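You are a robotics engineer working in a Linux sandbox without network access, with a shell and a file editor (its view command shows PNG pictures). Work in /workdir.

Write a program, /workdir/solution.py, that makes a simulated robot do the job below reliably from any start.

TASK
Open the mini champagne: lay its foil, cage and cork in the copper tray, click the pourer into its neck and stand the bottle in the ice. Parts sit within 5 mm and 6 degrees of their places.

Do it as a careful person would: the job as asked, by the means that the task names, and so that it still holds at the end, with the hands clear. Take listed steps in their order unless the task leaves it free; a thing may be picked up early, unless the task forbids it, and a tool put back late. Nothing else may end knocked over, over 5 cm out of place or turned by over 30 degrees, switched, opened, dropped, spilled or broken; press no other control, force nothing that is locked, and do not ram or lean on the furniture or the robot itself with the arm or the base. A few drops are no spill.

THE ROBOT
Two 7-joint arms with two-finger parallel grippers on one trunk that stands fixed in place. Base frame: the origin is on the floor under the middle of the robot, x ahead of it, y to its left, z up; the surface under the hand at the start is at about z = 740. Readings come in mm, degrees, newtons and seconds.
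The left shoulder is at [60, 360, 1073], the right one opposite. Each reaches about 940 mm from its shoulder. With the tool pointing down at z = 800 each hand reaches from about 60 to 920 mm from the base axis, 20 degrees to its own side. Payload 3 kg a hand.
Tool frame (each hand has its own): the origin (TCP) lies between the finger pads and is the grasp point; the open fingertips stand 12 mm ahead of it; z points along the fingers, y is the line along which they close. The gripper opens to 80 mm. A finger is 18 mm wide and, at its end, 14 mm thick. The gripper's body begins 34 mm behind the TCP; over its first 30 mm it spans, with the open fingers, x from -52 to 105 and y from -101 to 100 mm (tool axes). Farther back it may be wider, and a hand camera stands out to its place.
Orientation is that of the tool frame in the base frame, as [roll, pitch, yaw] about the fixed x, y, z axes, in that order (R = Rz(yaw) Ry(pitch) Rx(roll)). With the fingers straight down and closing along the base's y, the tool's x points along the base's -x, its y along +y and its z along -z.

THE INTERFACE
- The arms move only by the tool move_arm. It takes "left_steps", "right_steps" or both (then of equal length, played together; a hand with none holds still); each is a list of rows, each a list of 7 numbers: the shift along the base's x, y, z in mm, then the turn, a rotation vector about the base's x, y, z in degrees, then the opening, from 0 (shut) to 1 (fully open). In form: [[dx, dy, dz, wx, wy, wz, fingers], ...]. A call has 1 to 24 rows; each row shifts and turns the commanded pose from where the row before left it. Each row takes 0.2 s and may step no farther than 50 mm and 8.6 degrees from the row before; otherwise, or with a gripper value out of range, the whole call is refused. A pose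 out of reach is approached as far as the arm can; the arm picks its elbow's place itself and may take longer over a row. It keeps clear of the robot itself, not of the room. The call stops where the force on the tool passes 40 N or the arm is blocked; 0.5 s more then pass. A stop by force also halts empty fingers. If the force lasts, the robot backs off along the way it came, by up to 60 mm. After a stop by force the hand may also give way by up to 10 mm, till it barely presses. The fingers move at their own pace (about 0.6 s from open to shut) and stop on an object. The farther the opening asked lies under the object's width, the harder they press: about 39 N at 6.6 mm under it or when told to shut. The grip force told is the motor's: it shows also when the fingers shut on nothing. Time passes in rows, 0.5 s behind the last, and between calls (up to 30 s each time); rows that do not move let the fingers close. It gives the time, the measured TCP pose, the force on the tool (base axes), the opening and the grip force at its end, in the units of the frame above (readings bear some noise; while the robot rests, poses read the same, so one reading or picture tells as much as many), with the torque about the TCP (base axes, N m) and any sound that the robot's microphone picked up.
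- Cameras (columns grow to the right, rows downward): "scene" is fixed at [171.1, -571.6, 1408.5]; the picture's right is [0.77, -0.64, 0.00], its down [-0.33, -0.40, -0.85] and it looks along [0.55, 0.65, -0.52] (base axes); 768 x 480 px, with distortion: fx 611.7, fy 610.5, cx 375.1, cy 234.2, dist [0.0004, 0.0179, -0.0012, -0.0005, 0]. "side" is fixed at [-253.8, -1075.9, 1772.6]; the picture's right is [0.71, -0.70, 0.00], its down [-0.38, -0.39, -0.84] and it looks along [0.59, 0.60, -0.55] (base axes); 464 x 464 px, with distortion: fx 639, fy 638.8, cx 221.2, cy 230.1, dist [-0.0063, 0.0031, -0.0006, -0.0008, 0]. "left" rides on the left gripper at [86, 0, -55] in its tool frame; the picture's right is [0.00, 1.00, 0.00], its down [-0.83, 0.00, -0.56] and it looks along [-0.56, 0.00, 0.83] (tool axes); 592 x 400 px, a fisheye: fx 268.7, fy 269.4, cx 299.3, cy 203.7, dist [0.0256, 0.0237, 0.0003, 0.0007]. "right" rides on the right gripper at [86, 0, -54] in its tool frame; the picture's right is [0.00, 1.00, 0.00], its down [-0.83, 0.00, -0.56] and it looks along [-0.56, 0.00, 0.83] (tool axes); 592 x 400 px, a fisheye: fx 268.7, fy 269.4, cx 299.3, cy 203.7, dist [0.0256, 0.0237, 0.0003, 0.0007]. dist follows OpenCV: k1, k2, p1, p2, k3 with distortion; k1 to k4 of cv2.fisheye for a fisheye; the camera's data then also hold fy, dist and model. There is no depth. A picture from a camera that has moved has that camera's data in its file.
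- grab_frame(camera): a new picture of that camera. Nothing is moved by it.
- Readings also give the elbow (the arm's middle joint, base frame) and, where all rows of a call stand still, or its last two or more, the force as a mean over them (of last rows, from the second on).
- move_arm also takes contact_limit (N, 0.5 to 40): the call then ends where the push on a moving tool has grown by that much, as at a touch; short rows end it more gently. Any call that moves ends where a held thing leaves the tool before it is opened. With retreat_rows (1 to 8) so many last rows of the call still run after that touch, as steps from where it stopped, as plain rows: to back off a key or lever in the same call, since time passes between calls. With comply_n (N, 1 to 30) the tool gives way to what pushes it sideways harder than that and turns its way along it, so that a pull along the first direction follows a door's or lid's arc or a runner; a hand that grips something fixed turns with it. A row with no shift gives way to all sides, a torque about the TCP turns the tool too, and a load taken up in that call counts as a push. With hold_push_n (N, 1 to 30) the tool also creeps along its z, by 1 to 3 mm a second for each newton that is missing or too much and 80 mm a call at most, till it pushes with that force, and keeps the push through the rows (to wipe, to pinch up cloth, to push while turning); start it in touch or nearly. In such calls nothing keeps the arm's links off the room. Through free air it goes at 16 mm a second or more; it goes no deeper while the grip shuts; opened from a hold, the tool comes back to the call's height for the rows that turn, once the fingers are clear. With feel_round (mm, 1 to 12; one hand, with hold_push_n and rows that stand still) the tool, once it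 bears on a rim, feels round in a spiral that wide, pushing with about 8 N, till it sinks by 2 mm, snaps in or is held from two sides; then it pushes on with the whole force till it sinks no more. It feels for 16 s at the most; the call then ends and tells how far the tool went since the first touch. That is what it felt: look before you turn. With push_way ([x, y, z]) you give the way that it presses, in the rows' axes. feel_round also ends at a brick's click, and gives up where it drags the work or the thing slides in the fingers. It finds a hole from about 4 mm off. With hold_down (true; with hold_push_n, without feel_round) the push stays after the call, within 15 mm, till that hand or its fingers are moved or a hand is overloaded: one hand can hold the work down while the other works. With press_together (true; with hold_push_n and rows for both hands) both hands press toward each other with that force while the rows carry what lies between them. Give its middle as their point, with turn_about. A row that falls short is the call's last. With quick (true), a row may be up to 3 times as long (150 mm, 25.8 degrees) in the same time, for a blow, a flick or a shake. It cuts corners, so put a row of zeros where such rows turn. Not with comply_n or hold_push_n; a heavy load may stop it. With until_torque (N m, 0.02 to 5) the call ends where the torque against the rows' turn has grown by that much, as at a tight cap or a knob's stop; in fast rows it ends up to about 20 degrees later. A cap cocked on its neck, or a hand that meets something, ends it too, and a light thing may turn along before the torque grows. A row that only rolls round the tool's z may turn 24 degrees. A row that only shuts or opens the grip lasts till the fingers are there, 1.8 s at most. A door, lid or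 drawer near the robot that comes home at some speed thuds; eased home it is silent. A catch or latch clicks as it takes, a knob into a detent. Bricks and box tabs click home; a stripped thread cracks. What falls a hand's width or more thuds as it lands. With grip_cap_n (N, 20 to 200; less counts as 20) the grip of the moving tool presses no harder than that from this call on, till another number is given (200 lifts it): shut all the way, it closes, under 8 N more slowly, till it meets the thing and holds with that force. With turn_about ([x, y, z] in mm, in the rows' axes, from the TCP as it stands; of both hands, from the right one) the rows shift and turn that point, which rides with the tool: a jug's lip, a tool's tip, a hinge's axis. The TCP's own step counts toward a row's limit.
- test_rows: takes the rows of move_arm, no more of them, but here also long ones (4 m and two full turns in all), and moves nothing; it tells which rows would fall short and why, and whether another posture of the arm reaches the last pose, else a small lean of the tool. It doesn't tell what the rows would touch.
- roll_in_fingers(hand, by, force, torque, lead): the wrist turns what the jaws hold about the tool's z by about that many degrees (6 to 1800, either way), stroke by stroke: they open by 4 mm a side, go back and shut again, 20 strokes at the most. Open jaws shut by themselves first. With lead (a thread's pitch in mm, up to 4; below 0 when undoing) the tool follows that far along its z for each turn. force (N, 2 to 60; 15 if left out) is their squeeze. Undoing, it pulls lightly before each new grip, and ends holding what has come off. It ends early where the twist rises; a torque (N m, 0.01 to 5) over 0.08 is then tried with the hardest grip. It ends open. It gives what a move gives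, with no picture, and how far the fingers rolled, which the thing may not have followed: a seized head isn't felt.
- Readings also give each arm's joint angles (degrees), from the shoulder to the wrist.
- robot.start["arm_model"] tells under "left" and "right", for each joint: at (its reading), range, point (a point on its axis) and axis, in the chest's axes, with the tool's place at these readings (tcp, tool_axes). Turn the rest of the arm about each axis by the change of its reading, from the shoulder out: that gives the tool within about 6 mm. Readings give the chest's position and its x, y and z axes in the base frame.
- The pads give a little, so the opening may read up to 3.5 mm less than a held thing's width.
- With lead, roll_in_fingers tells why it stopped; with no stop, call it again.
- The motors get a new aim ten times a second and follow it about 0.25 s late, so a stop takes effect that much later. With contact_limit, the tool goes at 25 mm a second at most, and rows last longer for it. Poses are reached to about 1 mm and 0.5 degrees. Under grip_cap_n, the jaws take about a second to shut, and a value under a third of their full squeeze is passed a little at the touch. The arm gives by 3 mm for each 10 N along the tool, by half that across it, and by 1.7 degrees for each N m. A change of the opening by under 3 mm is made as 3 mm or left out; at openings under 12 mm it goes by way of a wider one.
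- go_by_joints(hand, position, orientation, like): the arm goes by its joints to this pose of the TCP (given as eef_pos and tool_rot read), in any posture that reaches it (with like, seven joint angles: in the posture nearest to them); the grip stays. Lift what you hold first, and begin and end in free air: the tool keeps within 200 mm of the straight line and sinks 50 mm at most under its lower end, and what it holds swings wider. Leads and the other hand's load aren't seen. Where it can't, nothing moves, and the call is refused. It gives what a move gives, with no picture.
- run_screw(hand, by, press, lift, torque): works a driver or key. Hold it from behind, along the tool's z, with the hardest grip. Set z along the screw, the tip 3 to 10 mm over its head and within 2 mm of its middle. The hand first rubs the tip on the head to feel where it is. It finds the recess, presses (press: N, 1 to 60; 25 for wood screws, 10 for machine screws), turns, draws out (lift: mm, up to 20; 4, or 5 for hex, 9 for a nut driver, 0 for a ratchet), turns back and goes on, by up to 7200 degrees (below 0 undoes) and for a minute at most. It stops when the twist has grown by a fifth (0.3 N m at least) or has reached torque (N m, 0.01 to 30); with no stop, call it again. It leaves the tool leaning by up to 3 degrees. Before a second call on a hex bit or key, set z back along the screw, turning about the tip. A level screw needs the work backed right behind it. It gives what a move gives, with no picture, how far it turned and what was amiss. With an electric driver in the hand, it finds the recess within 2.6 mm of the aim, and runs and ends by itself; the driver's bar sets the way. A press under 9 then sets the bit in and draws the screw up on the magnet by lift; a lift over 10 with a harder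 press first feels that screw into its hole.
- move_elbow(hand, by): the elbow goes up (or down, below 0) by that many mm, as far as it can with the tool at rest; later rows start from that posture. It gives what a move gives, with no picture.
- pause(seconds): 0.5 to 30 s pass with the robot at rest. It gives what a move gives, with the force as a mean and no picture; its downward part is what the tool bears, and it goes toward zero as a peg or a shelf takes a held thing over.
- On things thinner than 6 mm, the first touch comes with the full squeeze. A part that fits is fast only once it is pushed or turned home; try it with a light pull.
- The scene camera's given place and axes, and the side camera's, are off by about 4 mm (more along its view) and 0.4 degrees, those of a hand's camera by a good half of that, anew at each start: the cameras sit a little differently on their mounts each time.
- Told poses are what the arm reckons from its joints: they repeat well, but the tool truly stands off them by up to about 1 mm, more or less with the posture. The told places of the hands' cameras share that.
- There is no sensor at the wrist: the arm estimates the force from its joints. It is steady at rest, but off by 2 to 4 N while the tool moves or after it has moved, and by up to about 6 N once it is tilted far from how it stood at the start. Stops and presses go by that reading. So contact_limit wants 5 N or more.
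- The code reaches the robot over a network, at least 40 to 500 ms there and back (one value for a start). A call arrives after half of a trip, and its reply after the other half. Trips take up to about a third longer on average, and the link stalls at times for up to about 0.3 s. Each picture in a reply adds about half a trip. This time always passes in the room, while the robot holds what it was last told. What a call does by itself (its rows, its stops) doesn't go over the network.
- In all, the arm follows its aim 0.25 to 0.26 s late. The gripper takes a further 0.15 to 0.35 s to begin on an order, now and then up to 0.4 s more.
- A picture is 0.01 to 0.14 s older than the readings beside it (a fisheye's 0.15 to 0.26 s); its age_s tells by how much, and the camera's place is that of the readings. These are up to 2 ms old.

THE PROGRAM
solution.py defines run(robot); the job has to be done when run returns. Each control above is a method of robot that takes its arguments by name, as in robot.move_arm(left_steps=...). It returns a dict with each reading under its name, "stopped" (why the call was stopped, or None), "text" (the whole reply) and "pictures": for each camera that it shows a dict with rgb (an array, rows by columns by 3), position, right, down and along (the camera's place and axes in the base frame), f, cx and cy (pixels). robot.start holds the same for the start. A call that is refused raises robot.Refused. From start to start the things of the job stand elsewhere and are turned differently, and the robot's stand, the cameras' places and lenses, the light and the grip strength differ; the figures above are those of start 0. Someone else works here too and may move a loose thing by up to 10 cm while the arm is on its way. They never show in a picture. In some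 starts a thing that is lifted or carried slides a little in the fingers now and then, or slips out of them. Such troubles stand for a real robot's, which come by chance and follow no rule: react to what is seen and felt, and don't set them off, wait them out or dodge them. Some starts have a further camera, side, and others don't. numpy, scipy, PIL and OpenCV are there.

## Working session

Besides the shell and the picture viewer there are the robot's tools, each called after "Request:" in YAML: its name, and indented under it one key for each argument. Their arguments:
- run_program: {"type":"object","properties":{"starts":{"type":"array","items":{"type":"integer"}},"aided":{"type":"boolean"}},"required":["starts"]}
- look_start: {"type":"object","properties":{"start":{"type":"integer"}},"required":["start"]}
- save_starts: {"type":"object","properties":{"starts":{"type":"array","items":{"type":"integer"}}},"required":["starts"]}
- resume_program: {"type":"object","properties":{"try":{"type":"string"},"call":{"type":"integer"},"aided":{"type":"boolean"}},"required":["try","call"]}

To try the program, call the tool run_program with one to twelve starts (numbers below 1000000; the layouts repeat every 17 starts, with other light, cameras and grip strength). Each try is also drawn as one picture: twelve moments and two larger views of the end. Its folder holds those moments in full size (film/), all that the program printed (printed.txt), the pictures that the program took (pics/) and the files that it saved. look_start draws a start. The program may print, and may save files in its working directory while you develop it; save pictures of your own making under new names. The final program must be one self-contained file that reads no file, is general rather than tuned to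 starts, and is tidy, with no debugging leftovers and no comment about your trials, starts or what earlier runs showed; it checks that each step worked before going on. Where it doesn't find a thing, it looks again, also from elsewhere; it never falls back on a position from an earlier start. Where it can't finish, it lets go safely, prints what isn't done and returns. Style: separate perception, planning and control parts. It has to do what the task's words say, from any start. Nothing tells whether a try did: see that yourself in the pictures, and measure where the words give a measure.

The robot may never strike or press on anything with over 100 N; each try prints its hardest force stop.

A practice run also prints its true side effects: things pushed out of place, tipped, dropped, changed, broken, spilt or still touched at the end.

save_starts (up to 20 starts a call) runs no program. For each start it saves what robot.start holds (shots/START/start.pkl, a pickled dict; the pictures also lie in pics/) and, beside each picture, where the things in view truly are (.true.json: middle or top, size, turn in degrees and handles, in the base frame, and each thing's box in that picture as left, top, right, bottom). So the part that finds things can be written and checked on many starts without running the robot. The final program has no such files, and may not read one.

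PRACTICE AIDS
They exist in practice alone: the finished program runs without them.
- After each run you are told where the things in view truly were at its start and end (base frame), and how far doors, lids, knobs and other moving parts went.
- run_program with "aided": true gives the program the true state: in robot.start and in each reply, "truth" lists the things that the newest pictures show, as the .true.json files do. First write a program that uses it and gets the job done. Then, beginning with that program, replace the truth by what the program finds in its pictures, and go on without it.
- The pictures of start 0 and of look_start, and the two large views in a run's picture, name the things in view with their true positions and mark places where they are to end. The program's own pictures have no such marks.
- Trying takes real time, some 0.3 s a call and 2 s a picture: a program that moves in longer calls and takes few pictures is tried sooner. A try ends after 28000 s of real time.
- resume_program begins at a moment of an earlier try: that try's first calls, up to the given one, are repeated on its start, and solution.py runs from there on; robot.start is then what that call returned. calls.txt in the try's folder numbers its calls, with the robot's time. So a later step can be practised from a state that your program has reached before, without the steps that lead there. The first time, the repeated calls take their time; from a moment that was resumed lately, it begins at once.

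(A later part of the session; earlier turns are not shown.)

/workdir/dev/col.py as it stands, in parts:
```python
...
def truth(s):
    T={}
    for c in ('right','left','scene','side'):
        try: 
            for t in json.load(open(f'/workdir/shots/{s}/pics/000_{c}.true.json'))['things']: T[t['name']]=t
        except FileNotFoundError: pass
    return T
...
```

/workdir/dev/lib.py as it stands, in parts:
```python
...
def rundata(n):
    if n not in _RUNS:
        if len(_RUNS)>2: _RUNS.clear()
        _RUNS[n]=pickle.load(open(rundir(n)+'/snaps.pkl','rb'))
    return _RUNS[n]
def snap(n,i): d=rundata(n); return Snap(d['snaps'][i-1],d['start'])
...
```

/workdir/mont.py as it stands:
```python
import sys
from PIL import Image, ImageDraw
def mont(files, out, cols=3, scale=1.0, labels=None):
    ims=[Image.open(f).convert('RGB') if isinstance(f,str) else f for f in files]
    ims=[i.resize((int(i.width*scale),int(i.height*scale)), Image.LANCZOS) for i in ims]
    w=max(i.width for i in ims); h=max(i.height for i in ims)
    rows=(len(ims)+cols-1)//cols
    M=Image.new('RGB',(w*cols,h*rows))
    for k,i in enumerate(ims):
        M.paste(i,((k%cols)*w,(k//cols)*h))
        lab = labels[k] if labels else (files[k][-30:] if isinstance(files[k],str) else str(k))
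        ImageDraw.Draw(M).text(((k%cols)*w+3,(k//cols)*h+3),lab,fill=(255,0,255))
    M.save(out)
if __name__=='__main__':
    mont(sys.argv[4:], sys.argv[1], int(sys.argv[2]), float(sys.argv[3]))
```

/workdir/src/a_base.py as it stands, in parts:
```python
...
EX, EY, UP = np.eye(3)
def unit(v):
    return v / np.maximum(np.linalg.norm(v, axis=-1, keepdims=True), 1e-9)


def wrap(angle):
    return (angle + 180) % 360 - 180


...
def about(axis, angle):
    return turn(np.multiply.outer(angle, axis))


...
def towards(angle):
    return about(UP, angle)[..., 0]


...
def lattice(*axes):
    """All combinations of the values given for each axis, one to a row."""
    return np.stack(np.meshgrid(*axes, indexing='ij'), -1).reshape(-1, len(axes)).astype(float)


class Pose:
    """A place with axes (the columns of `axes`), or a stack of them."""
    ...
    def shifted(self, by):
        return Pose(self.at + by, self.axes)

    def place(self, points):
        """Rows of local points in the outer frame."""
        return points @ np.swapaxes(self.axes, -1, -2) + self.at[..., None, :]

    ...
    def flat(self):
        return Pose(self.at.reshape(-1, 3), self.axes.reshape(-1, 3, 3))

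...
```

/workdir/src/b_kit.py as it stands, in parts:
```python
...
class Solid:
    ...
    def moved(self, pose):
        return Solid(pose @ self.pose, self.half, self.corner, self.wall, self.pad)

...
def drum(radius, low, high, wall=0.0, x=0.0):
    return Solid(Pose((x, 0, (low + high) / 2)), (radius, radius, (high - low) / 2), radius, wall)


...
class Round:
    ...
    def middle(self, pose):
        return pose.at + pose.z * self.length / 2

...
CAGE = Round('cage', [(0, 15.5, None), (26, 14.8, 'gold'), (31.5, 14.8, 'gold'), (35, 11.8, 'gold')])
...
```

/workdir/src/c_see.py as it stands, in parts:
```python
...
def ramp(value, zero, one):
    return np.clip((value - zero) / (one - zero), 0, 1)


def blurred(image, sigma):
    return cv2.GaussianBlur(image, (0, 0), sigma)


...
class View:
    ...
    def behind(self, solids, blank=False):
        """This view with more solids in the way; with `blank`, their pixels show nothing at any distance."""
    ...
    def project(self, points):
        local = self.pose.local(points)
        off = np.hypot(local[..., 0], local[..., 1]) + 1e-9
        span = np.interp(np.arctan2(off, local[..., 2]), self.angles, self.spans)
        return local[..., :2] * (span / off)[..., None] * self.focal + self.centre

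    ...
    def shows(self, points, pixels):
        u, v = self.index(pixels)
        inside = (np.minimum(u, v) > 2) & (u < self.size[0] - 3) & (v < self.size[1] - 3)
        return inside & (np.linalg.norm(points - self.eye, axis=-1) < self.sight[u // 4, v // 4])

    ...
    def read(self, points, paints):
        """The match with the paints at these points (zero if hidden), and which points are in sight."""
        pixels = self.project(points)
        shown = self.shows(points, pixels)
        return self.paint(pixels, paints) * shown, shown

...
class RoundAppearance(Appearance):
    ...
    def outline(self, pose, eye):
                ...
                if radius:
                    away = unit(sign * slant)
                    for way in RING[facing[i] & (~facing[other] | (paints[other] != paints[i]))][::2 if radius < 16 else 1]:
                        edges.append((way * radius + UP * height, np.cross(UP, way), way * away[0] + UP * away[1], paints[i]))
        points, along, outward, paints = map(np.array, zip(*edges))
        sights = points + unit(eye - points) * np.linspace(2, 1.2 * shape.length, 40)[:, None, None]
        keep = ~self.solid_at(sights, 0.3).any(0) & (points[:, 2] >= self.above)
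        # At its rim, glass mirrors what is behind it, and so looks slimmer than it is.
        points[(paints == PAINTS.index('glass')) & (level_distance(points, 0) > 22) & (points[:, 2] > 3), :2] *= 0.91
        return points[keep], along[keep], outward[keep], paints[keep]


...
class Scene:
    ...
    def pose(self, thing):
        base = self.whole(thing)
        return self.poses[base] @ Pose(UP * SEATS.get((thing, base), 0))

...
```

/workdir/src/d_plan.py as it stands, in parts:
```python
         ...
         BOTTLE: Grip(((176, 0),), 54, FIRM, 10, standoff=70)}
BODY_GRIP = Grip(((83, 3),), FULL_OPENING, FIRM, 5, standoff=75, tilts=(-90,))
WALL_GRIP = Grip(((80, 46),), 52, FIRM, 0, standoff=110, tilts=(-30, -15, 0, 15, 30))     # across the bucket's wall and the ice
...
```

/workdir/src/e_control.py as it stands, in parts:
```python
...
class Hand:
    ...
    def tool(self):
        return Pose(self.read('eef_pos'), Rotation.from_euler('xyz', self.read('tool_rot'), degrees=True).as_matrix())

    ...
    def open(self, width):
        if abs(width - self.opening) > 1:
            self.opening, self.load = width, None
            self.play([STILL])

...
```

```bash
cd /workdir/dev; sed -i 's/:2\] \*= 0.91/:2] *= 0.92/' ../src/c_see.py; sed -i 's/BODY_GRIP = Grip(((83, 3),)/BODY_GRIP = Grip(((83, 1),)/' ../src/d_plan.py; cat > wire.py <<'E'
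exec(open('lib.py').read())
def cage_turn(view, pose, radius=15.2, low=3, high=29, d=3.0, shifts=(np.arange(-3.,3.1,1.5),(-0.7,0,0.7))):
    turns = np.arange(-36.0, 36.1)
    toward = unit((view.eye - pose.at) * (1, 1, 0))
    moves = lattice(*shifts) @ np.stack([toward, np.cross(UP, toward)])
    legs = radius * towards(np.arange(45.0, 360, 90))[:, None] + np.outer(np.linspace(low, high, 20), UP)
    poses = (pose @ Pose(axes=about(UP, turns)))[:, None].shifted(moves).flat()
    points = poses.place(legs.reshape(-1, 3))
    pixels = view.project(points)
    across = unit(view.project(points + pose.z) - pixels)[..., ::-1] * (1, -1)
    level = np.log(blurred(view.image.mean(2), 0.8) + 0.05)
    on, a, b = (cv2.remap(level, (pixels + side * across).astype(np.float32), None, cv2.INTER_LINEAR) for side in (0, -d, d))
    ridge = np.maximum(np.minimum(on - a, on - b), np.minimum(a - on, b - on))
    shown = view.behind([drum(14, 26, 35).moved(pose)]).shows(points, pixels)
    score = (ramp(ridge, 0.03, 0.3) * shown).sum(1).reshape(len(turns), -1)
    best = score.max(1)
    return turns[best.argmax()], best.max(), np.median(best), moves[score.max(0).argmax()] @ np.stack([toward, np.cross(UP, toward)]).T
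D=[]
for d in sorted(glob.glob('../runs/03[18]*')+glob.glob('../runs/040*')):
    run=(int(d[8:11]),int(d.split('start')[1]))
    try: S=rundata(run)['snaps']
    except Exception: continue
    for k in [k for k,x in enumerate(S) if x['load'] and x['load'][0]=='cage' and 'cage' in x['truth']][:1]:
        s=snap(run,k+1); D.append((run,s.view,s.tool@s.held,s.truth['cage']))
for kw in ({},dict(radius=14.7),dict(radius=15.7),dict(d=2.2),dict(d=4),dict(shifts=(np.arange(-6.,3.1,1.5),(-1.4,-0.7,0,0.7,1.4)))):
    E=[];Q=[]
    for run,v,p,t in D:
        r=cage_turn(v,p,**kw); E.append(wrap(p.yaw+r[0]-t['yaw'])); Q.append(r[1]-r[2])
        if not kw: print(run,np.round(E[-1],1),'turn',r[0],np.round(r[1:3],1),r[3],t.get('tilt'),(t['centre']-CAGE.middle(p)).round(1))
    print(kw,np.round(E).astype(int),np.mean(E).round(1),np.std(E).round(1),np.min(Q).round(1),np.mean(Q).round(1))
E
python wire.py | sed 's/np.float64//g'
```

```text
(31, 1) -7.1 turn -12.0 [26.9  8.6] [3.  0.7] 6 [-0.2  1.2 -2.8]
(31, 13) 0.2 turn -1.0 [26.7 10.2] [-0.   0.7] 1 [-0.3 -0.3 -0.7]
(31, 4) -0.1 turn 0.0 [19.8  8.3] [ 3. -0.] 2 [-0.1 -0.6  2. ]
(31, 7) -4.2 turn -7.0 [18.9 10.9] [-3.  -0.7] 10 [-0.   0.5  0.9]
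(38, 1) -2.9 turn -3.0 [23.8 10.1] [1.5 0. ] 6 [-0.7  0.4  0.5]
(38, 13) 3.8 turn 2.0 [25.6 10.9] [1.5 0.7] 1 [0.3 0.6 0.6]
(38, 16) 3.6 turn 10.0 [19.6  7.7] [ 0.  -0.7] 0 [-0.3 -0.5  0.3]
(38, 4) 2.6 turn 5.0 [20.2  7.1] [ 1.5 -0.7] 1 [-0.8  0.8  0.2]
(38, 5) 3.8 turn 7.0 [18.2 13.3] [ 3.  -0.7] 1 [ 1.2  0.1 -0. ]
(38, 7) -0.4 turn -2.0 [28.9  6.9] [-0.   0.7] 6 [-0.4  0.1 -0.1]
(40, 110) -4.0 turn -5.0 [22.7  8.6] [1.5 0.7] 0 [-1.2  0.9  0.8]
(40, 112) 2.7 turn -1.0 [17.2  7.6] [ 3.  -0.7] 2 [-0.2 -1.7  0.6]
(40, 113) 1.0 turn -17.0 [28.4 11.4] [1.5 0. ] 0 [ 0.   0.8 -1.7]
(40, 114) -0.1 turn -5.0 [23.9 10.4] [-0.   0.7] 0 [-0.8 -0.2 -2. ]
(40, 116) -4.5 turn -13.0 [27.5  7.2] [1.5 0.7] 1 [-0.2  0.8 -1.8]
(40, 117) 1.2 turn 6.0 [26.6 16.9] [3.  0.7] 0 [0.3 0.5 0.4]
(40, 119) 7.6 turn 4.0 [15.9  5.9] [-1.5  0.7] 2 [0.1 1.  0.5]
(40, 120) 10.1 turn 13.0 [17.6  7.3] [-1.5 -0.7] 7 [-0.4  1.2  2. ]
(40, 121) -6.7 turn -9.0 [22.6  8. ] [1.5 0.7] 1 [-0.2  1.1 -0.1]
(40, 128) 2.1 turn 1.0 [14.8  7.3] [1.5 0.7] 1 [ 1.2  0.5 -0.5]
{} [-7  0  0 -4 -3  4  4  3  4  0 -4  3  1  0 -4  1  8 10 -7  2] 0.4 4.3 4.9 13.1
{'radius': 14.7} [ -6   0   0  -4  -2   0   1   3 -25   0  -4   5  -1   1  -3   0  12   4   1   1] -1.0 6.7 4.8 12.5
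{'radius': 15.7} [-6 -1  0 28 -7  4  4 -1  4  0 -4 -2 -3  0 -4  1  9 -1 -7  3] 0.7 7.3 3.9 12.1
{'d': 2.2} [ -7   0  -4  -1  -7  -1   1  -1 -22   0   0   2   1   1  -3   5   7  10  -7   2] -1.3 6.4 3.0 9.9
{'d': 4} [-6 10  1 -3 -7  4  4  3  0  0 -4  3  0  0 -4  1 12  2 -7 14] 1.0 5.6 8.0 14.1
{'shifts': (array([-6. , -4.5, -3. , -1.5,  0. ,  1.5,  3. ]), (-1.4, -0.7, 0, 0.7, 1.4))} [-7 -4  0 -2 -3  4  4  3  4  0 -4  7  1  0 -4 -4  8 10 -7  2] 0.3 4.6 3.7 11.7
```

```bash
cd /workdir; wc -l src/*; cat src/a_base.py src/b_kit.py
```

```text
   126 src/a_base.py
   183 src/b_kit.py
   582 src/c_see.py
   669 src/d_plan.py
   181 src/e_control.py
   336 src/f_job.py
  2077 total
"""Opens a mini champagne: foil, cage and cork go to their places in the tray, the pourer is
clicked into the neck, and the bottle is stood in the ice.

Lengths are in mm, angles in degrees, forces in newtons; places are in the robot's base frame.
"""
from collections import Counter
from contextlib import suppress
from copy import copy
from dataclasses import dataclass, replace
from functools import cache
from itertools import islice, product

import cv2
import numpy as np
from scipy.ndimage import binary_closing, binary_fill_holes, distance_transform_edt, gaussian_filter1d
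from scipy.spatial.transform import Rotation

# ======================================================================================
# Geometry
# ======================================================================================

EX, EY, UP = np.eye(3)


def unit(v):
    return v / np.maximum(np.linalg.norm(v, axis=-1, keepdims=True), 1e-9)


def wrap(angle):
    return (angle + 180) % 360 - 180


def turn(vector):
    """Rotation matrices of rotation vectors."""
    vector = np.asarray(vector, float)
    flat = Rotation.from_rotvec(vector.reshape(-1, 3), degrees=True).as_matrix()
    return flat.reshape(vector.shape + (3,))


def turn_of(matrix):
    """Rotation vectors of rotation matrices."""
    return Rotation.from_matrix(matrix.reshape(-1, 3, 3)).as_rotvec(degrees=True).reshape(matrix.shape[:-1])


def about(axis, angle):
    return turn(np.multiply.outer(angle, axis))


def bearing(v):
    return np.degrees(np.arctan2(v[..., 1], v[..., 0]))


def towards(angle):
    return about(UP, angle)[..., 0]


def angle_between(a, b):
    return np.degrees(np.arccos(np.clip(np.sum(a * b, -1), -1, 1)))


def level_distance(a, b):
    return np.linalg.norm((np.asarray(a) - b)[..., :2], axis=-1)


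def lattice(*axes):
    """All combinations of the values given for each axis, one to a row."""
    return np.stack(np.meshgrid(*axes, indexing='ij'), -1).reshape(-1, len(axes)).astype(float)


class Pose:
    """A place with axes (the columns of `axes`), or a stack of them."""

    def __init__(self, at=(0, 0, 0), axes=np.eye(3)):
        at, axes = np.asarray(at, float), np.asarray(axes, float)
        stack = np.broadcast_shapes(at.shape[:-1], axes.shape[:-2])
        self.at = np.broadcast_to(at, stack + (3,))
        self.axes = np.broadcast_to(axes, stack + (3, 3))

    def __getitem__(self, index):
        return Pose(self.at[index], self.axes[index])

    def __len__(self):
        return len(self.at)

    def __matmul__(self, other):
        return Pose(self.at + (self.axes @ other.at[..., None])[..., 0], self.axes @ other.axes)

    def inverse(self):
        back = np.swapaxes(self.axes, -1, -2)
        return Pose(-(back @ self.at[..., None])[..., 0], back)

    def shifted(self, by):
        return Pose(self.at + by, self.axes)

    def place(self, points):
        """Rows of local points in the outer frame."""
        return points @ np.swapaxes(self.axes, -1, -2) + self.at[..., None, :]

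    def local(self, points):
        """Outer points in this (single) pose's frame."""
        return (points - self.at) @ self.axes

    def step_to(self, goal):
        """The shift and the rotation vector that lead to `goal`."""
        return goal.at - self.at, turn_of(goal.axes @ np.swapaxes(self.axes, -1, -2))

    def near(self, other, shift, angle):
        return all(np.linalg.norm(step) < limit for step, limit in zip(self.step_to(other), (shift, angle)))

    def flat(self):
        return Pose(self.at.reshape(-1, 3), self.axes.reshape(-1, 3, 3))

    @property
    def z(self):
        return self.axes[..., 2]

    @property
    def yaw(self):
        return bearing(self.axes[..., 0])


def join(poses):
    """One stack of all these poses and stacks."""
    stacks = [pose.flat() for pose in poses]
    return Pose(np.concatenate([s.at for s in stacks]), np.concatenate([s.axes for s in stacks]))

# ======================================================================================
# Shapes of the kit and of the hand
# ======================================================================================

TABLE = 740.0


class Solid:
    """A slab with rounded corners: a box, cylinder, ring or ball, as its measures say."""

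    def __init__(self, pose, half, corner=0.0, wall=0.0, pad=0.0):
        self.pose, self.half, self.corner, self.wall, self.pad = pose, np.asarray(half, float), corner, wall, pad

    def moved(self, pose):
        return Solid(pose @ self.pose, self.half, self.corner, self.wall, self.pad)

    def bounds(self):
        extent = np.abs(self.pose.axes) @ self.half + self.pad
        return self.pose.at - extent, self.pose.at + extent

    def distance(self, points):
        out = np.abs(self.pose.local(points)) - self.half
        x, y, z = out[..., 0] + self.corner, out[..., 1] + self.corner, out[..., 2]
        side = np.hypot(np.maximum(x, 0), np.maximum(y, 0)) + np.minimum(np.maximum(x, y), 0) - self.corner
        if self.wall:
            side = np.maximum(side, -side - self.wall)
        return np.hypot(np.maximum(side, 0), np.maximum(z, 0)) + np.minimum(np.maximum(side, z), 0) - self.pad

    def entry(self, eye, rays):
        """How far each ray from `eye` goes before it meets the solid's outer surface."""
        eye, rays, half = self.pose.local(eye), rays @ self.pose.axes + 1e-9, self.half + self.pad
        ends = np.stack([(-half - eye) / rays, (half - eye) / rays])
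        near, far = ends.min(0).max(-1), ends.max(0).min(-1)
        if self.corner + self.pad == half[0]:
            curved = np.array([1, 1, self.pad > 0])
            a, b = (rays * rays) @ curved, (rays * eye) @ curved
            root = np.sqrt(np.maximum(b * b - a * ((eye * eye) @ curved - half[0] ** 2), 0))
            near, far = np.maximum(near, (-b - root) / a), np.minimum(far, (-b + root) / a)
        return np.where((near < far) & (near > 0), near, np.inf)

    def skin(self, spacing):
        """Points on the surface of a box or cylinder."""
        points = lattice(*[np.linspace(-h, h, int(np.ceil(2 * h / spacing)) + 1) for h in self.half])
        points = points[np.any(np.abs(points) > self.half - 1e-6, axis=1)]
        if self.corner:
            points[:, :2] *= (self.corner / np.maximum(level_distance(points, 0), self.corner))[:, None]
        return self.pose.place(points)


def box(low, high):
    low, high = np.array(low, float), np.array(high, float)
    return Solid(Pose((low + high) / 2), (high - low) / 2)


def drum(radius, low, high, wall=0.0, x=0.0):
    return Solid(Pose((x, 0, (low + high) / 2)), (radius, radius, (high - low) / 2), radius, wall)


def ball(centre, radius):
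    return Solid(Pose(centre), (0, 0, 0), pad=radius)


class Round:
    """A turned shape. Its profile runs from the foot up: (height, radius, paint from there on).

    `tilts` are the angles of its axis off the vertical at which it can lie on its side.
    """

    def __init__(self, name, profile, tilts=(90,)):
        self.name, self.tilts = name, tilts
        self.heights, self.radii = np.array([row[:2] for row in profile], float).T
        self.paints = [row[2] for row in profile]
        self.length, self.radius = self.heights[-1], self.radii.max()
        bands = zip(self.heights, self.heights[1:], self.radii, self.radii[1:])
        self.solids = [drum(max(r0, r1), h0, h1) for h0, h1, r0, r1 in bands if h1 > h0]

    def radius_at(self, height):
        return np.interp(height, self.heights, self.radii)

    def middle(self, pose):
        return pose.at + pose.z * self.length / 2

    def rise(self, axis):
        """How high the foot's centre is when the shape rests with its axis along `axis`."""
        up = np.asarray(axis)[..., 2:]
        return np.max(self.radii * np.sqrt(np.maximum(1 - up * up, 0)) - self.heights * up, axis=-1)

    def resting(self, middle, axes, ground):
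        """The pose with these axes and its middle over `middle` that rests on the ground."""
        at = middle - axes[..., 2] * self.length / 2
        return Pose(at * (1, 1, 0) + np.multiply.outer(ground + self.rise(axes[..., 2]), UP), axes)


BOTTLE = Round('bottle', [(0, 23, 'glass'), (2, 26.3, 'glass'), (6, 28, 'glass'), (95, 28, 'glass'), (105, 26.5, 'glass'), (124, 21, 'dark'),
                          (133.5, 18.2, 'gold'), (150, 15, 'gold'), (173, 13, 'glass'), (181, 13.5, 'glass'),
                          (186, 13.5, 'glass'), (190, 12.5, 'glass')])
FOIL = Round('foil', [(0, 17.7, 'red'), (3, 17.7, 'foil'), (40, 17.7, 'foil'), (42.5, 15.5, 'foil')])
CAGE = Round('cage', [(0, 15.5, None), (26, 14.8, 'gold'), (31.5, 14.8, 'gold'), (35, 11.8, 'gold')])
CORK = Round('cork', [(0, 8.7, 'cork'), (16, 8.7, 'cork'), (16, 11, 'cork'), (18, 12.4, 'cork'), (25, 13, 'cork'),
                      (31.5, 12.4, 'cork'), (34, 10.4, 'cork')], tilts=(76, 90))
POURER = Round('pourer', [(0, 8.2, 'dark'), (18, 8.2, 'dark'), (18, 13.5, 'copper'), (35, 13.5, 'copper'),
                          (40, 7.5, 'copper'), (57, 6.5, 'copper'), (68, 8, 'copper')])
STAND = Round('stand', [(0, 22, 'cork'), (21, 22, 'cork')])


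class Tray:
    """The tray with its ice bucket; x runs from the bucket to the flat part."""
    name = 'tray'
    half, corner, rim, floor = np.array([130.0, 75.0]), 21.0, 20.0, 4.0
    bucket_x, bucket_radius, bucket_top = -55.0, 62.5, 96.0
    ice, well_radius, well_floor = 88.0, 30.0, 16.0
    weight_centre, bearing_radius = np.array([-28.0, 0, 0]), 85.0
    solids = [Solid(Pose((0, 0, rim / 2)), (*half, rim / 2), corner, wall=8),
              Solid(Pose((0, 0, 0)), (*half, floor / 2), corner),
              drum(bucket_radius, 0, bucket_top, wall=bucket_radius - well_radius, x=bucket_x)]


class Leaflet:
    """The board with the instructions; it leans back, towards its +y, from its lower edge."""
    name = 'leaflet'
    half_width, slope = 210.0, about(EX, -30) @ UP
    solids = [Solid(Pose(153 * slope + 6 * EY, about(EX, -30)), (half_width, 8, 153)), box((-half_width, 0, 0), (half_width, 193, 12))]


TRAY, LEAFLET = Tray(), Leaflet()
PARTS = FOIL, CAGE, CORK
HEAD_DOWN = about(EX, 180)

# How high each part sits on its base, and where the leaflet puts each thing in the tray.
SEATS = {(FOIL, BOTTLE): 170, (CAGE, BOTTLE): 175, (CORK, BOTTLE): 174, (POURER, BOTTLE): 172, (POURER, STAND): 3}
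IN_TRAY = {FOIL: Pose((40, 35, TRAY.floor)), CAGE: Pose((95, 25, TRAY.floor)),
           CORK: Pose((65, -35, TRAY.floor + CORK.length), HEAD_DOWN),
           BOTTLE: Pose((TRAY.bucket_x, 0, TRAY.well_floor))}

LABEL_EDGES, LABEL_HEIGHTS = (-165, -15), (32, 44, 56, 68)     # bearings round the bottle, and heights on it


@cache
def dressed(base, parts):
    """The outer shape of a thing with these parts on it."""
    if not parts:
        return base
    layers = [(base, 0)] + [(part, SEATS[part, base]) for part in parts]
    bands = [(h0 + seat, h1 + seat, r0, r1, paint) for shape, seat in layers
             for h0, h1, r0, r1, paint in zip(shape.heights, shape.heights[1:], shape.radii, shape.radii[1:], shape.paints)
             if h1 > h0 and paint]
    levels, profile = np.unique([band[:2] for band in bands]), []
    for span in zip(levels, levels[1:]):
        radii, paint = max(((np.interp(span, band[:2], band[2:4]), band[4]) for band in bands if band[0] < np.mean(span) < band[1]),
                           key=lambda layer: layer[0].sum())
        if profile and abs(profile[-1][1] - radii[0]) < 0.01:
            profile.pop()
        elif profile and profile[-1][1] < radii[0]:
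            profile[-1] = (*profile[-1][:2], paint)
        profile += [(span[0], radii[0], paint), (span[1], radii[1], paint)]
    return Round(base.name, profile)


FULL_OPENING = 80.0
CAMERA = Pose((86, 0, -55), about(EY, -34))
HAND_BODY = [box((-17, -101, -52), (17, 101, -34)), box((-25, -101, -72), (25, 101, -52)),
             box((-32, -101, -110), (32, 101, -72)), box((-28, -95, -150), (28, 95, -110)),
             box((-52, -16, -81), (-25, 16, -45)), drum(44, -207, -108),
             Solid(Pose((91, 0, -67), CAMERA.axes), (14, 13, 14)),
             Solid(Pose((55, 0, -85), about(EY, -24)), (28, 5, 5))]


def fingers(width):
    return [box(*np.sort([(-9, side * (width / 2 + gap), z0), (9, side * (width / 2 + thick), z1)], axis=0))
            for side in (1, -1) for gap, thick, z0, z1 in ((0, 15, -12, 12), (6, 26, -34, -12))]


def hand_solids(tool, width):
    return [solid.moved(tool) for solid in HAND_BODY + fingers(width)]


def hand_frame(heading, tilt):
    """Tool axes that point down, tilted about the closing line towards `heading`.

    The camera is on the side away from `heading`: underneath for a positive tilt.
    """
    return about(UP, heading) @ about(EY, -np.asarray(tilt, float)) @ np.diag([-1.0, 1.0, -1.0])
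```

```bash
cd /workdir; cat src/e_control.py
```

```text
# ======================================================================================
# Control
# ======================================================================================

MOST_ROWS = 24
STILL = np.zeros(6)
TOUCH = 7.0     # the force that tells of a touch, safely above the noise of a moving arm
SLIDE = 20.0    # a load may have slid down in the fingers by this much, and then touches early


class Setback(Exception):
    """A step has not had its effect, but may be tried again."""


def roll_pitch_yaw(axes):
    yaw = bearing(axes[:, 0])
    rest = about(UP, -yaw) @ axes
    return np.degrees([np.arctan2(-rest[1, 2], rest[1, 1]), np.arctan2(-rest[2, 0], rest[0, 0])]).tolist() + [float(yaw)]


class Rig:
    """The link to the robot, with its latest readings and the sounds that it has picked up."""

    def __init__(self, robot):
        self.robot, self.reading, self.sounds = robot, robot.start, ''

    def call(self, control, **arguments):
        """Runs a control and returns why it was stopped, if it was."""
        try:
            self.reading = getattr(self.robot, control)(**arguments)
        except self.robot.Refused as refusal:
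            raise Setback(f'{control} was refused: {refusal}') from refusal
        self.sounds += ' '.join(line for line in self.reading['text'].splitlines() if line.startswith('heard'))
        return self.reading['stopped']

    def picture(self, camera):
        self.call('pause', seconds=0.5)     # pictures are older than the poses told with them
        return self.robot.grab_frame(camera=camera)['pictures'][camera]


class Hand:
    """Drives one arm with its gripper and camera."""

    def __init__(self, rig, side):
        self.rig, self.side = rig, side
        self.arm = Arm(rig.robot.start, side)
        self.opening = self.width   # as asked of the fingers
        self.load = None
        self.mount_error = Pose()

    def read(self, name):
        return np.array(self.rig.reading[f'{self.side}_{name}'], float)

    @property
    def tool(self):
        return Pose(self.read('eef_pos'), Rotation.from_euler('xyz', self.read('tool_rot'), degrees=True).as_matrix())

    @property
    def joints(self):
        return self.read('joint angles')

    @property
    def width(self):
        return float(self.read('width'))

    @property
    def holding(self):
        return self.opening == 0 and self.width > 8

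    def solids(self):
        return self.arm.solids(self.joints, self.width)

    def calibrate(self):
        self.open(FULL_OPENING)
        picture = self.rig.picture(self.side)
        self.mount_error = calibrate_camera(picture, self.tool)

    def look(self):
        picture = self.rig.picture(self.side)
        return View(picture, self.mount_error, hand_solids(self.tool, self.width))

    def play(self, steps, **options):
        rows = [[*map(float, step), min(self.opening / FULL_OPENING, 1.0)] for step in steps]
        return self.rig.call('move_arm', **{f'{self.side}_steps': rows}, **options)

    def open(self, width):
        if abs(width - self.opening) > 1:
            self.opening, self.load = width, None
            self.play([STILL])

    def close(self, squeeze):
        self.opening = 0
        self.play([STILL], grip_cap_n=squeeze)

    def follow(self, path, **options):
        """Runs along a path, and returns why it was stopped, if it was."""
        while path:
            path = sweep(self.tool, path[0]) + path[1:]
            poses, path = join([self.tool] + path[:MOST_ROWS]), path[MOST_ROWS:]
            if len(poses) > 1 and (stopped := self.play(np.hstack(poses[:-1].step_to(poses[1:])), **options)):
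                return stopped
            if not self.tool.near(poses[-1], 12, 4):
                return 'the pose is out of reach'

    def move(self, path):
        if stopped := self.follow(path):
            self.arm.shunned.append(self.joints)
            raise Setback(f'the {self.side} arm was stopped: {stopped}')

    def move_to(self, goal, step=ROW_SHIFT):
        self.move(sweep(self.tool, goal, shift=step))

    def settle(self, goal):
        """Moves to a pose in free air as closely as the arm can."""
        for _ in range(2):
            if not self.tool.near(goal, 1, 0.7):
                self.move_to(goal, 15)

    def feel_to(self, goal, step=5.0, force=TOUCH):
        """Moves slowly towards a pose, and tells whether a touch ended the move."""
        return bool(self.follow(sweep(self.tool, goal, shift=step), contact_limit=force))

    def swing(self, posture):
        tool = self.arm.forward(posture)[0]
        self.arm.shunned.append(posture)    # unless the arm gets there
        if stopped := self.rig.call('go_by_joints', hand=self.side, position=tool.at.tolist(),
                                    orientation=roll_pitch_yaw(tool.axes), like=posture.tolist()):
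            raise Setback(f'the {self.side} arm was stopped: {stopped}')
        self.arm.shunned.pop()

    def back_off(self, distance):
        self.move_to(backed(self.tool, distance), 12)

    def lift(self, height):
        """Pulls straight up, slowly at first, and tells whether the load came off its seat."""
        start = self.tool
        slow = start.shifted(UP * min(height, 30))
        if self.follow(sweep(start, slow, shift=3) + sweep(slow, start.shifted(UP * height), shift=10)) or self.read('force')[2] < -15:
            self.move_to(start, 3)
            return False
        return True

    def lower(self, release):
        """Lowers the load till it bears on something, and tells how far above the release that is."""
        if self.tool.at[2] < release.at[2] + SLIDE + 3 or not self.feel_to(release.shifted((SLIDE + 2) * UP)):
            before = np.inf
            while self.tool.at[2] < before - 1.5:    # an early touch counts once it repeats
                before = self.tool.at[2]
                if not self.feel_to(release.shifted(-1.2 * UP), 1.2, 5) or self.tool.at[2] < release.at[2] + 3:
                    break
        return self.tool.at[2] - release.at[2]

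    def set_down(self, release):
        if self.lower(release) > SLIDE:
            raise Setback(f'the {self.load.shape.name} met something on its way down')

    def press_home(self):
        """Pushes down, harder each time, and tells whether a click was heard."""
        self.rig.sounds = ''
        for force in (14, 21, 26, 30):
            self.play([STILL] * 10, hold_push_n=force, push_way=[0, 0, -1])
            if 'snap' in self.rig.sounds:
                break
        self.ease()
        return 'snap' in self.rig.sounds

    def feel_round(self):
        """Feels for a hole under the load, which bears on its rim, and tells whether the load sank in."""
        height = self.tool.at[2]
        self.play([STILL] * 10, hold_push_n=8, push_way=[0, 0, -1], feel_round=6)
        self.ease()
        return self.tool.at[2] < height - 6

    def ease(self):
        """Raises the arm's aim until the tool no longer presses down."""
        for _ in range(8):
            push = self.read('force')[2]
            if push < 3:
                break
            self.play([np.append(UP * min(0.4 * push, 4), np.zeros(3)), STILL, STILL])
```

```bash
cd /workdir; cat src/f_job.py
```

```text
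# ======================================================================================
# The job
# ======================================================================================

MOST_MOVES = 10     # for one thing, with all regrips and second tries
WELL_PLACED, STILL_PLACED, IN_THE_WELL = 3.2, 4.2, 12.0     # the well in the ice centres the bottle by itself
SURVEY_POINTS = np.array([(x, y, TABLE) for x, y in ((650, 0), (400, -50), (650, -300), (650, 220), (850, -100), (400, -330), (400, 200))])
PARKED = Pose((540, -390, 1080), hand_frame(35, 0))


def persevere(step, tries=3):
    """Runs a step, again after a setback."""
    for _ in range(tries - 1):
        try:
            return step()
        except Setback as setback:
            print(f'Trying again, since {setback}.')
    return step()


class Job:
    """The left hand holds the bottle; the right hand fetches and places everything."""

    def __init__(self, robot):
        self.rig, self.scene = Rig(robot), Scene()
        self.left, self.right = Hand(self.rig, 'left'), Hand(self.rig, 'right')
        self.slips = Counter()

    def steps(self):
        return [('find the bottle, the pourer and the tray', self.survey),
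                ('bring the tray within reach', self.draw_tray_near),
                ('take hold of the bottle', self.hold_bottle),
                ('lay the foil in the tray', lambda: self.lay(FOIL)),
                ('lay the cage in the tray', lambda: self.lay(CAGE)),
                ('lay the cork in the tray', lambda: self.lay(CORK)),
                ('click the pourer into the neck', self.fit_pourer),
                ('see that the parts are still in place', self.review_parts),
                ('stand the bottle in the ice', self.chill_bottle),
                ('check the finished tray', self.review_parts),
                ('move the hands clear', self.park)]

    # Getting about

    def other(self, hand):
        return self.right if hand is self.left else self.left

    def planner(self, hand, *without):
        return Planner(hand.arm, self.scene.solids(*without) + self.other(hand).solids(), self.scene.poses)

    def spots(self, hand, thing):
        return staging_spots(self.scene, thing, hand.tool.at if hand.load else self.scene.pose(thing).at,
                             hand.arm.shoulder, self.planner(hand, thing).solids)

    def travel(self, hand, posture):
        try:
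            for leg in self.planner(hand).journey(hand.joints, posture, hand.opening):
                if isinstance(leg, list):
                    hand.move(leg)
                else:
                    hand.swing(leg)
        except (NoWay, Setback) as trouble:
            hand.arm.shunned.append(posture)
            raise Setback(trouble) from trouble

    def park(self):
        self.travel(self.right, self.right.arm.solve(PARKED[None])[0][0])

    def withdraw(self, hand):
        """Takes an empty hand as far from where it is as a plain move can."""
        paths = [path for path, _ in self.planner(hand).ways_out(hand.joints, hand.opening) if path]
        hand.move(max(paths, key=lambda path: np.linalg.norm(path[-1].at - hand.tool.at), default=[]))

    # Looking

    def look(self, hand):
        return hand.look().behind(self.other(hand).solids())

    def spot(self, thing, view):
        """Whether the view shows the thing, at its known place or anywhere else."""
        return (thing in self.scene.poses and self.scene.confirm(thing, view)) or self.scene.find(thing, [view])

    def search(self, thing, focus=None, fronts=UP[None]):
        """Looks for a thing from one place after another, first round where it was last seen. Returns the view that shows it."""
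        nearby = [(self.scene.poses[thing].at + 40 * UP if focus is None else focus, 300, fronts)] * 3 if thing in self.scene.poses else []
        eyes = []
        for target, distance, fronts in nearby + [(point, 450, UP[None]) for point in SURVEY_POINTS]:
            try:
                self.travel(self.right, self.planner(self.right).lookout(target, distance, eyes, fronts))
            except (NoWay, Setback):
                continue
            view = self.look(self.right)
            eyes.append(view.eye)
            found = self.spot(thing, view)
            if TRAY in self.scene.poses:
                self.scene.map_table(view)
            if found:
                return view
        raise NoWay(f'the {thing.name} is nowhere to be seen')

    def locate(self, thing, view):
        if not self.spot(thing, view):
            self.search(thing)

    def read_label(self):
        """Looks squarely at an edge of the bottle's label, which tells how the bottle and its cage are turned."""
        for _ in range(3):
            if not self.scene.label_is_clear():
                self.search(BOTTLE, fronts=towards(self.scene.pose(BOTTLE).yaw + np.array(LABEL_EDGES)))

    def survey(self):
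        for hand in (self.left, self.right):
            hand.calibrate()
        views = [self.look(self.left), self.look(self.right)]
        self.park()
        views.append(self.look(self.right))
        for thing in (TRAY, LEAFLET, STAND, BOTTLE):
            if not self.scene.find(thing, views):
                self.search(thing)
        for view in views:
            self.scene.map_table(view)

    # Picking and placing

    def approach(self, hand, thing, plan):
        """Brings the hand before a thing, and returns the transfer that `plan` makes for where it is seen from there."""
        for _ in range(4):
            transfer, expected = plan(), self.scene.pose(thing)
            if transfer is None:
                raise NoWay(f'there is no way to take the {thing.name}')
            hand.open(transfer.load.grip.opening)
            self.travel(hand, transfer.posture)
            self.locate(self.scene.whole(thing), self.look(hand))
            pick = self.scene.pose(thing) @ transfer.load.held.inverse()
            if self.scene.pose(thing).near(expected, 5, 8) and hand.tool.near(backed(pick, transfer.load.grip.standoff), 25, 12):
                return replace(transfer, pick=pick)
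        raise Setback(f'the {thing.name} is not where it was seen before')

    def pick_up(self, hand, thing, transfer):
        load, grip = transfer.load, transfer.load.grip
        hand.settle(backed(transfer.pick, grip.standoff))
        if not hand.feel_to(transfer.pick):
            hand.close(grip.squeezes[min(self.slips[thing], len(grip.squeezes) - 1)])
        gripped = hand.holding and fits_between(load.shape, load.held.inverse().at[2], hand.width)
        if not (gripped and hand.lift(grip.lift)):
            hand.open(grip.opening)
            hand.move_to(backed(transfer.pick, grip.standoff), 12)
            raise Setback(f'the {thing.name} did not come along with the fingers')
        hand.load = replace(load, base=self.scene.bases.get(thing))
        self.scene.take(thing)

    def check_load(self, hand, goal):
        """Feels how the load sits in the fingers, and looks at what it is to be put on."""
        if not hand.holding:
            raise Setback(f'the {hand.load.shape.name} has slipped out of the fingers')
        hand.load = hand.load.slid(hand.width)
        if goal.anchor and not self.spot(goal.anchor, self.look(hand).behind(hand.load.solids(hand.tool))):
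            raise Setback(f'the {goal.anchor.name} is out of sight')

    def carry(self, hand, goal):
        """Brings the load to above its goal, and returns the tool's pose for letting it go."""
        for _ in range(4):
            place, path = self.planner(hand).delivery(hand.joints, hand.tool, hand.load, goal)
            hand.move(path)
            self.check_load(hand, goal)
            release = self.scene.poses.get(goal.anchor, Pose()) @ place @ hand.load.held.inverse()
            if hand.tool.near(release.shifted(goal.rise * UP), 6, 5):
                hand.settle(release.shifted(goal.rise * UP))
                return release
        raise Setback(f'the {hand.load.shape.name} does not come to rest above its place')

    def let_go(self, hand, thing):
        load = hand.load
        self.scene.put(thing, self.scene.settled(load.shape, hand.tool @ load.held))
        hand.open(load.grip.opening)
        hand.back_off(load.grip.standoff)

    def put_down(self, hand, thing, release):
        hand.set_down(release)
        self.let_go(hand, thing)
        self.locate(thing, self.look(hand))

    def recover(self, hand, thing):
        """After a setback: lifts a load that is still held clear, or looks for one that is lost."""
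        if hand.holding:
            hand.feel_to(hand.tool.shifted(15 * UP))
        elif hand.load:
            base = hand.load.base
            self.slips[thing] += 1
            self.let_go(hand, thing)
            view = self.look(hand)
            if base and self.scene.is_seated(thing, base, view):
                self.scene.seat(thing, base)
            else:
                self.locate(thing, view)

    def handle(self, hand, thing, goals, plan, finish):
        """Takes a thing to its goal, with regrips and second tries, until `finish` reports that it is in place."""
        hops = 0
        for _ in range(MOST_MOVES):
            try:
                if not hand.load:
                    goal = goals(hops)
                    transfer = self.approach(hand, thing, lambda: plan(goal))
                    aim = transfer.goal
                    self.pick_up(hand, thing, transfer)
                try:
                    release = self.carry(hand, aim)
                except NoWay:
                    aim = rest_goal(hand.load.shape, self.spots(hand, thing))
                    release = self.carry(hand, aim)
                hops += 1
                if aim is not goal:
                    self.put_down(hand, thing, release)
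                elif finish(release):
                    return
            except Setback as setback:
                print(f'Trying again, since {setback}.')
                self.recover(hand, thing)
        raise NoWay(f'the {thing.name} does not get to its place')

    def fetch(self, thing, goals, finish):
        def plan(goal):
            if thing in (CAGE, BOTTLE) and self.scene.whole(thing) is BOTTLE:
                self.read_label()
            return plan_transfer(self.planner(self.right, thing), self.scene.shape(thing), self.scene.pose(thing),
                                 GRIPS[thing], goal, self.spots(self.right, thing))

        self.handle(self.right, thing, goals, plan, finish)

    def slide_tray(self, transfer, place):
        """Slides the tray over the table by its bucket."""
        hand, held = self.right, transfer.load.held
        hand.settle(backed(transfer.pick, 40))
        if not hand.feel_to(transfer.pick):
            hand.close(WALL_GRIP.squeezes[0])
        if hand.holding:
            hand.follow(sweep(hand.tool, place @ held.inverse(), shift=4, angle=2))
            self.scene.put(TRAY, self.scene.settled(TRAY, hand.tool @ held))
        hand.open(WALL_GRIP.opening)
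        hand.back_off(WALL_GRIP.standoff)
        self.locate(TRAY, self.look(hand))

    # The steps

    def draw_tray_near(self):
        hand, scene = self.right, self.scene
        place = tray_in_reach(scene, hand.arm)
        for _ in range(4):
            expected = scene.pose(TRAY)
            if place is None or expected.near(place, 4, 3):
                break
            transfer = self.approach(hand, TRAY, lambda: self.planner(hand, TRAY).tow(scene.pose(TRAY), place))
            if scene.pose(TRAY).near(expected, 12, 6):
                self.slide_tray(transfer, place)
            else:
                place = tray_in_reach(scene, hand.arm)
        self.park()

    def hold_bottle(self):
        def plan(goal):
            return self.planner(self.left, BOTTLE).transfer(self.scene.shape(BOTTLE), self.scene.pose(BOTTLE), BODY_GRIP, goal)

        def finish(release):
            self.left.set_down(release)
            self.scene.put(BOTTLE, self.scene.settled(BOTTLE, self.left.tool @ self.left.load.held))
            return True

        self.handle(self.left, BOTTLE, lambda _: work_goal(self.scene, self.right.arm.shoulder), plan, finish)

    def lay(self, thing):
        def finish(release):
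            self.put_down(self.right, thing, release)
            return self.scene.misplacement(thing) < (IN_THE_WELL if thing is BOTTLE else WELL_PLACED)

        self.fetch(thing, lambda hops: tray_goal(thing, keep_yaw=thing in (CAGE, BOTTLE) and hops < 4), finish)

    def fit_pourer(self):
        def finish(release):
            short = self.right.lower(release.shifted(2 * UP))
            if short > SLIDE or (short > 12 and not self.right.feel_round()):
                raise Setback('the pourer did not find the neck')
            if not self.right.press_home():
                raise Setback('the pourer did not click')
            self.let_go(self.right, POURER)
            self.scene.seat(POURER, BOTTLE)
            return True

        self.fetch(POURER, lambda _: NECK_GOAL, finish)

    def review_parts(self):
        for _ in range(3):
            view = self.search(TRAY, (self.scene.pose(TRAY) @ IN_TRAY[FOIL]).at)
            for part in PARTS:
                if self.scene.in_sight(part, view):
                    self.locate(part, view)
                else:
                    self.search(part)
            astray = [part for part in PARTS if self.scene.misplacement(part) > STILL_PLACED]
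            for part in astray:
                self.lay(part)
            if not astray:
                return

    def chill_bottle(self):
        if self.left.load:
            self.let_go(self.left, BOTTLE)
            self.withdraw(self.left)
        self.lay(BOTTLE)

    def give_up(self):
        """Stands whatever is held on the table, and moves the hands clear."""
        for hand in (self.right, self.left):
            with suppress(NoWay, Setback):
                if hand.holding and hand is self.right:
                    hand.set_down(self.carry(hand, rest_goal(hand.load.shape, self.spots(hand, hand.load.shape))))
            with suppress(NoWay, Setback):
                if hand.holding:
                    hand.feel_to(hand.tool.shifted(UP * (TABLE - hand.tool.at[2])), 2)
                    grip = hand.load.grip
                    hand.open(grip.opening)
                    hand.back_off(grip.standoff)
                self.withdraw(hand)


def run(robot):
    job = Job(robot)
    steps = job.steps()
    for index, (_, step) in enumerate(steps):
        try:
            persevere(step)
        except (NoWay, Setback) as trouble:
            job.give_up()
            print(f'Stopped, since {trouble}. Not done: {"; ".join(name for name, _ in steps[index:])}.')
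            return
    print('The job is done.')
```

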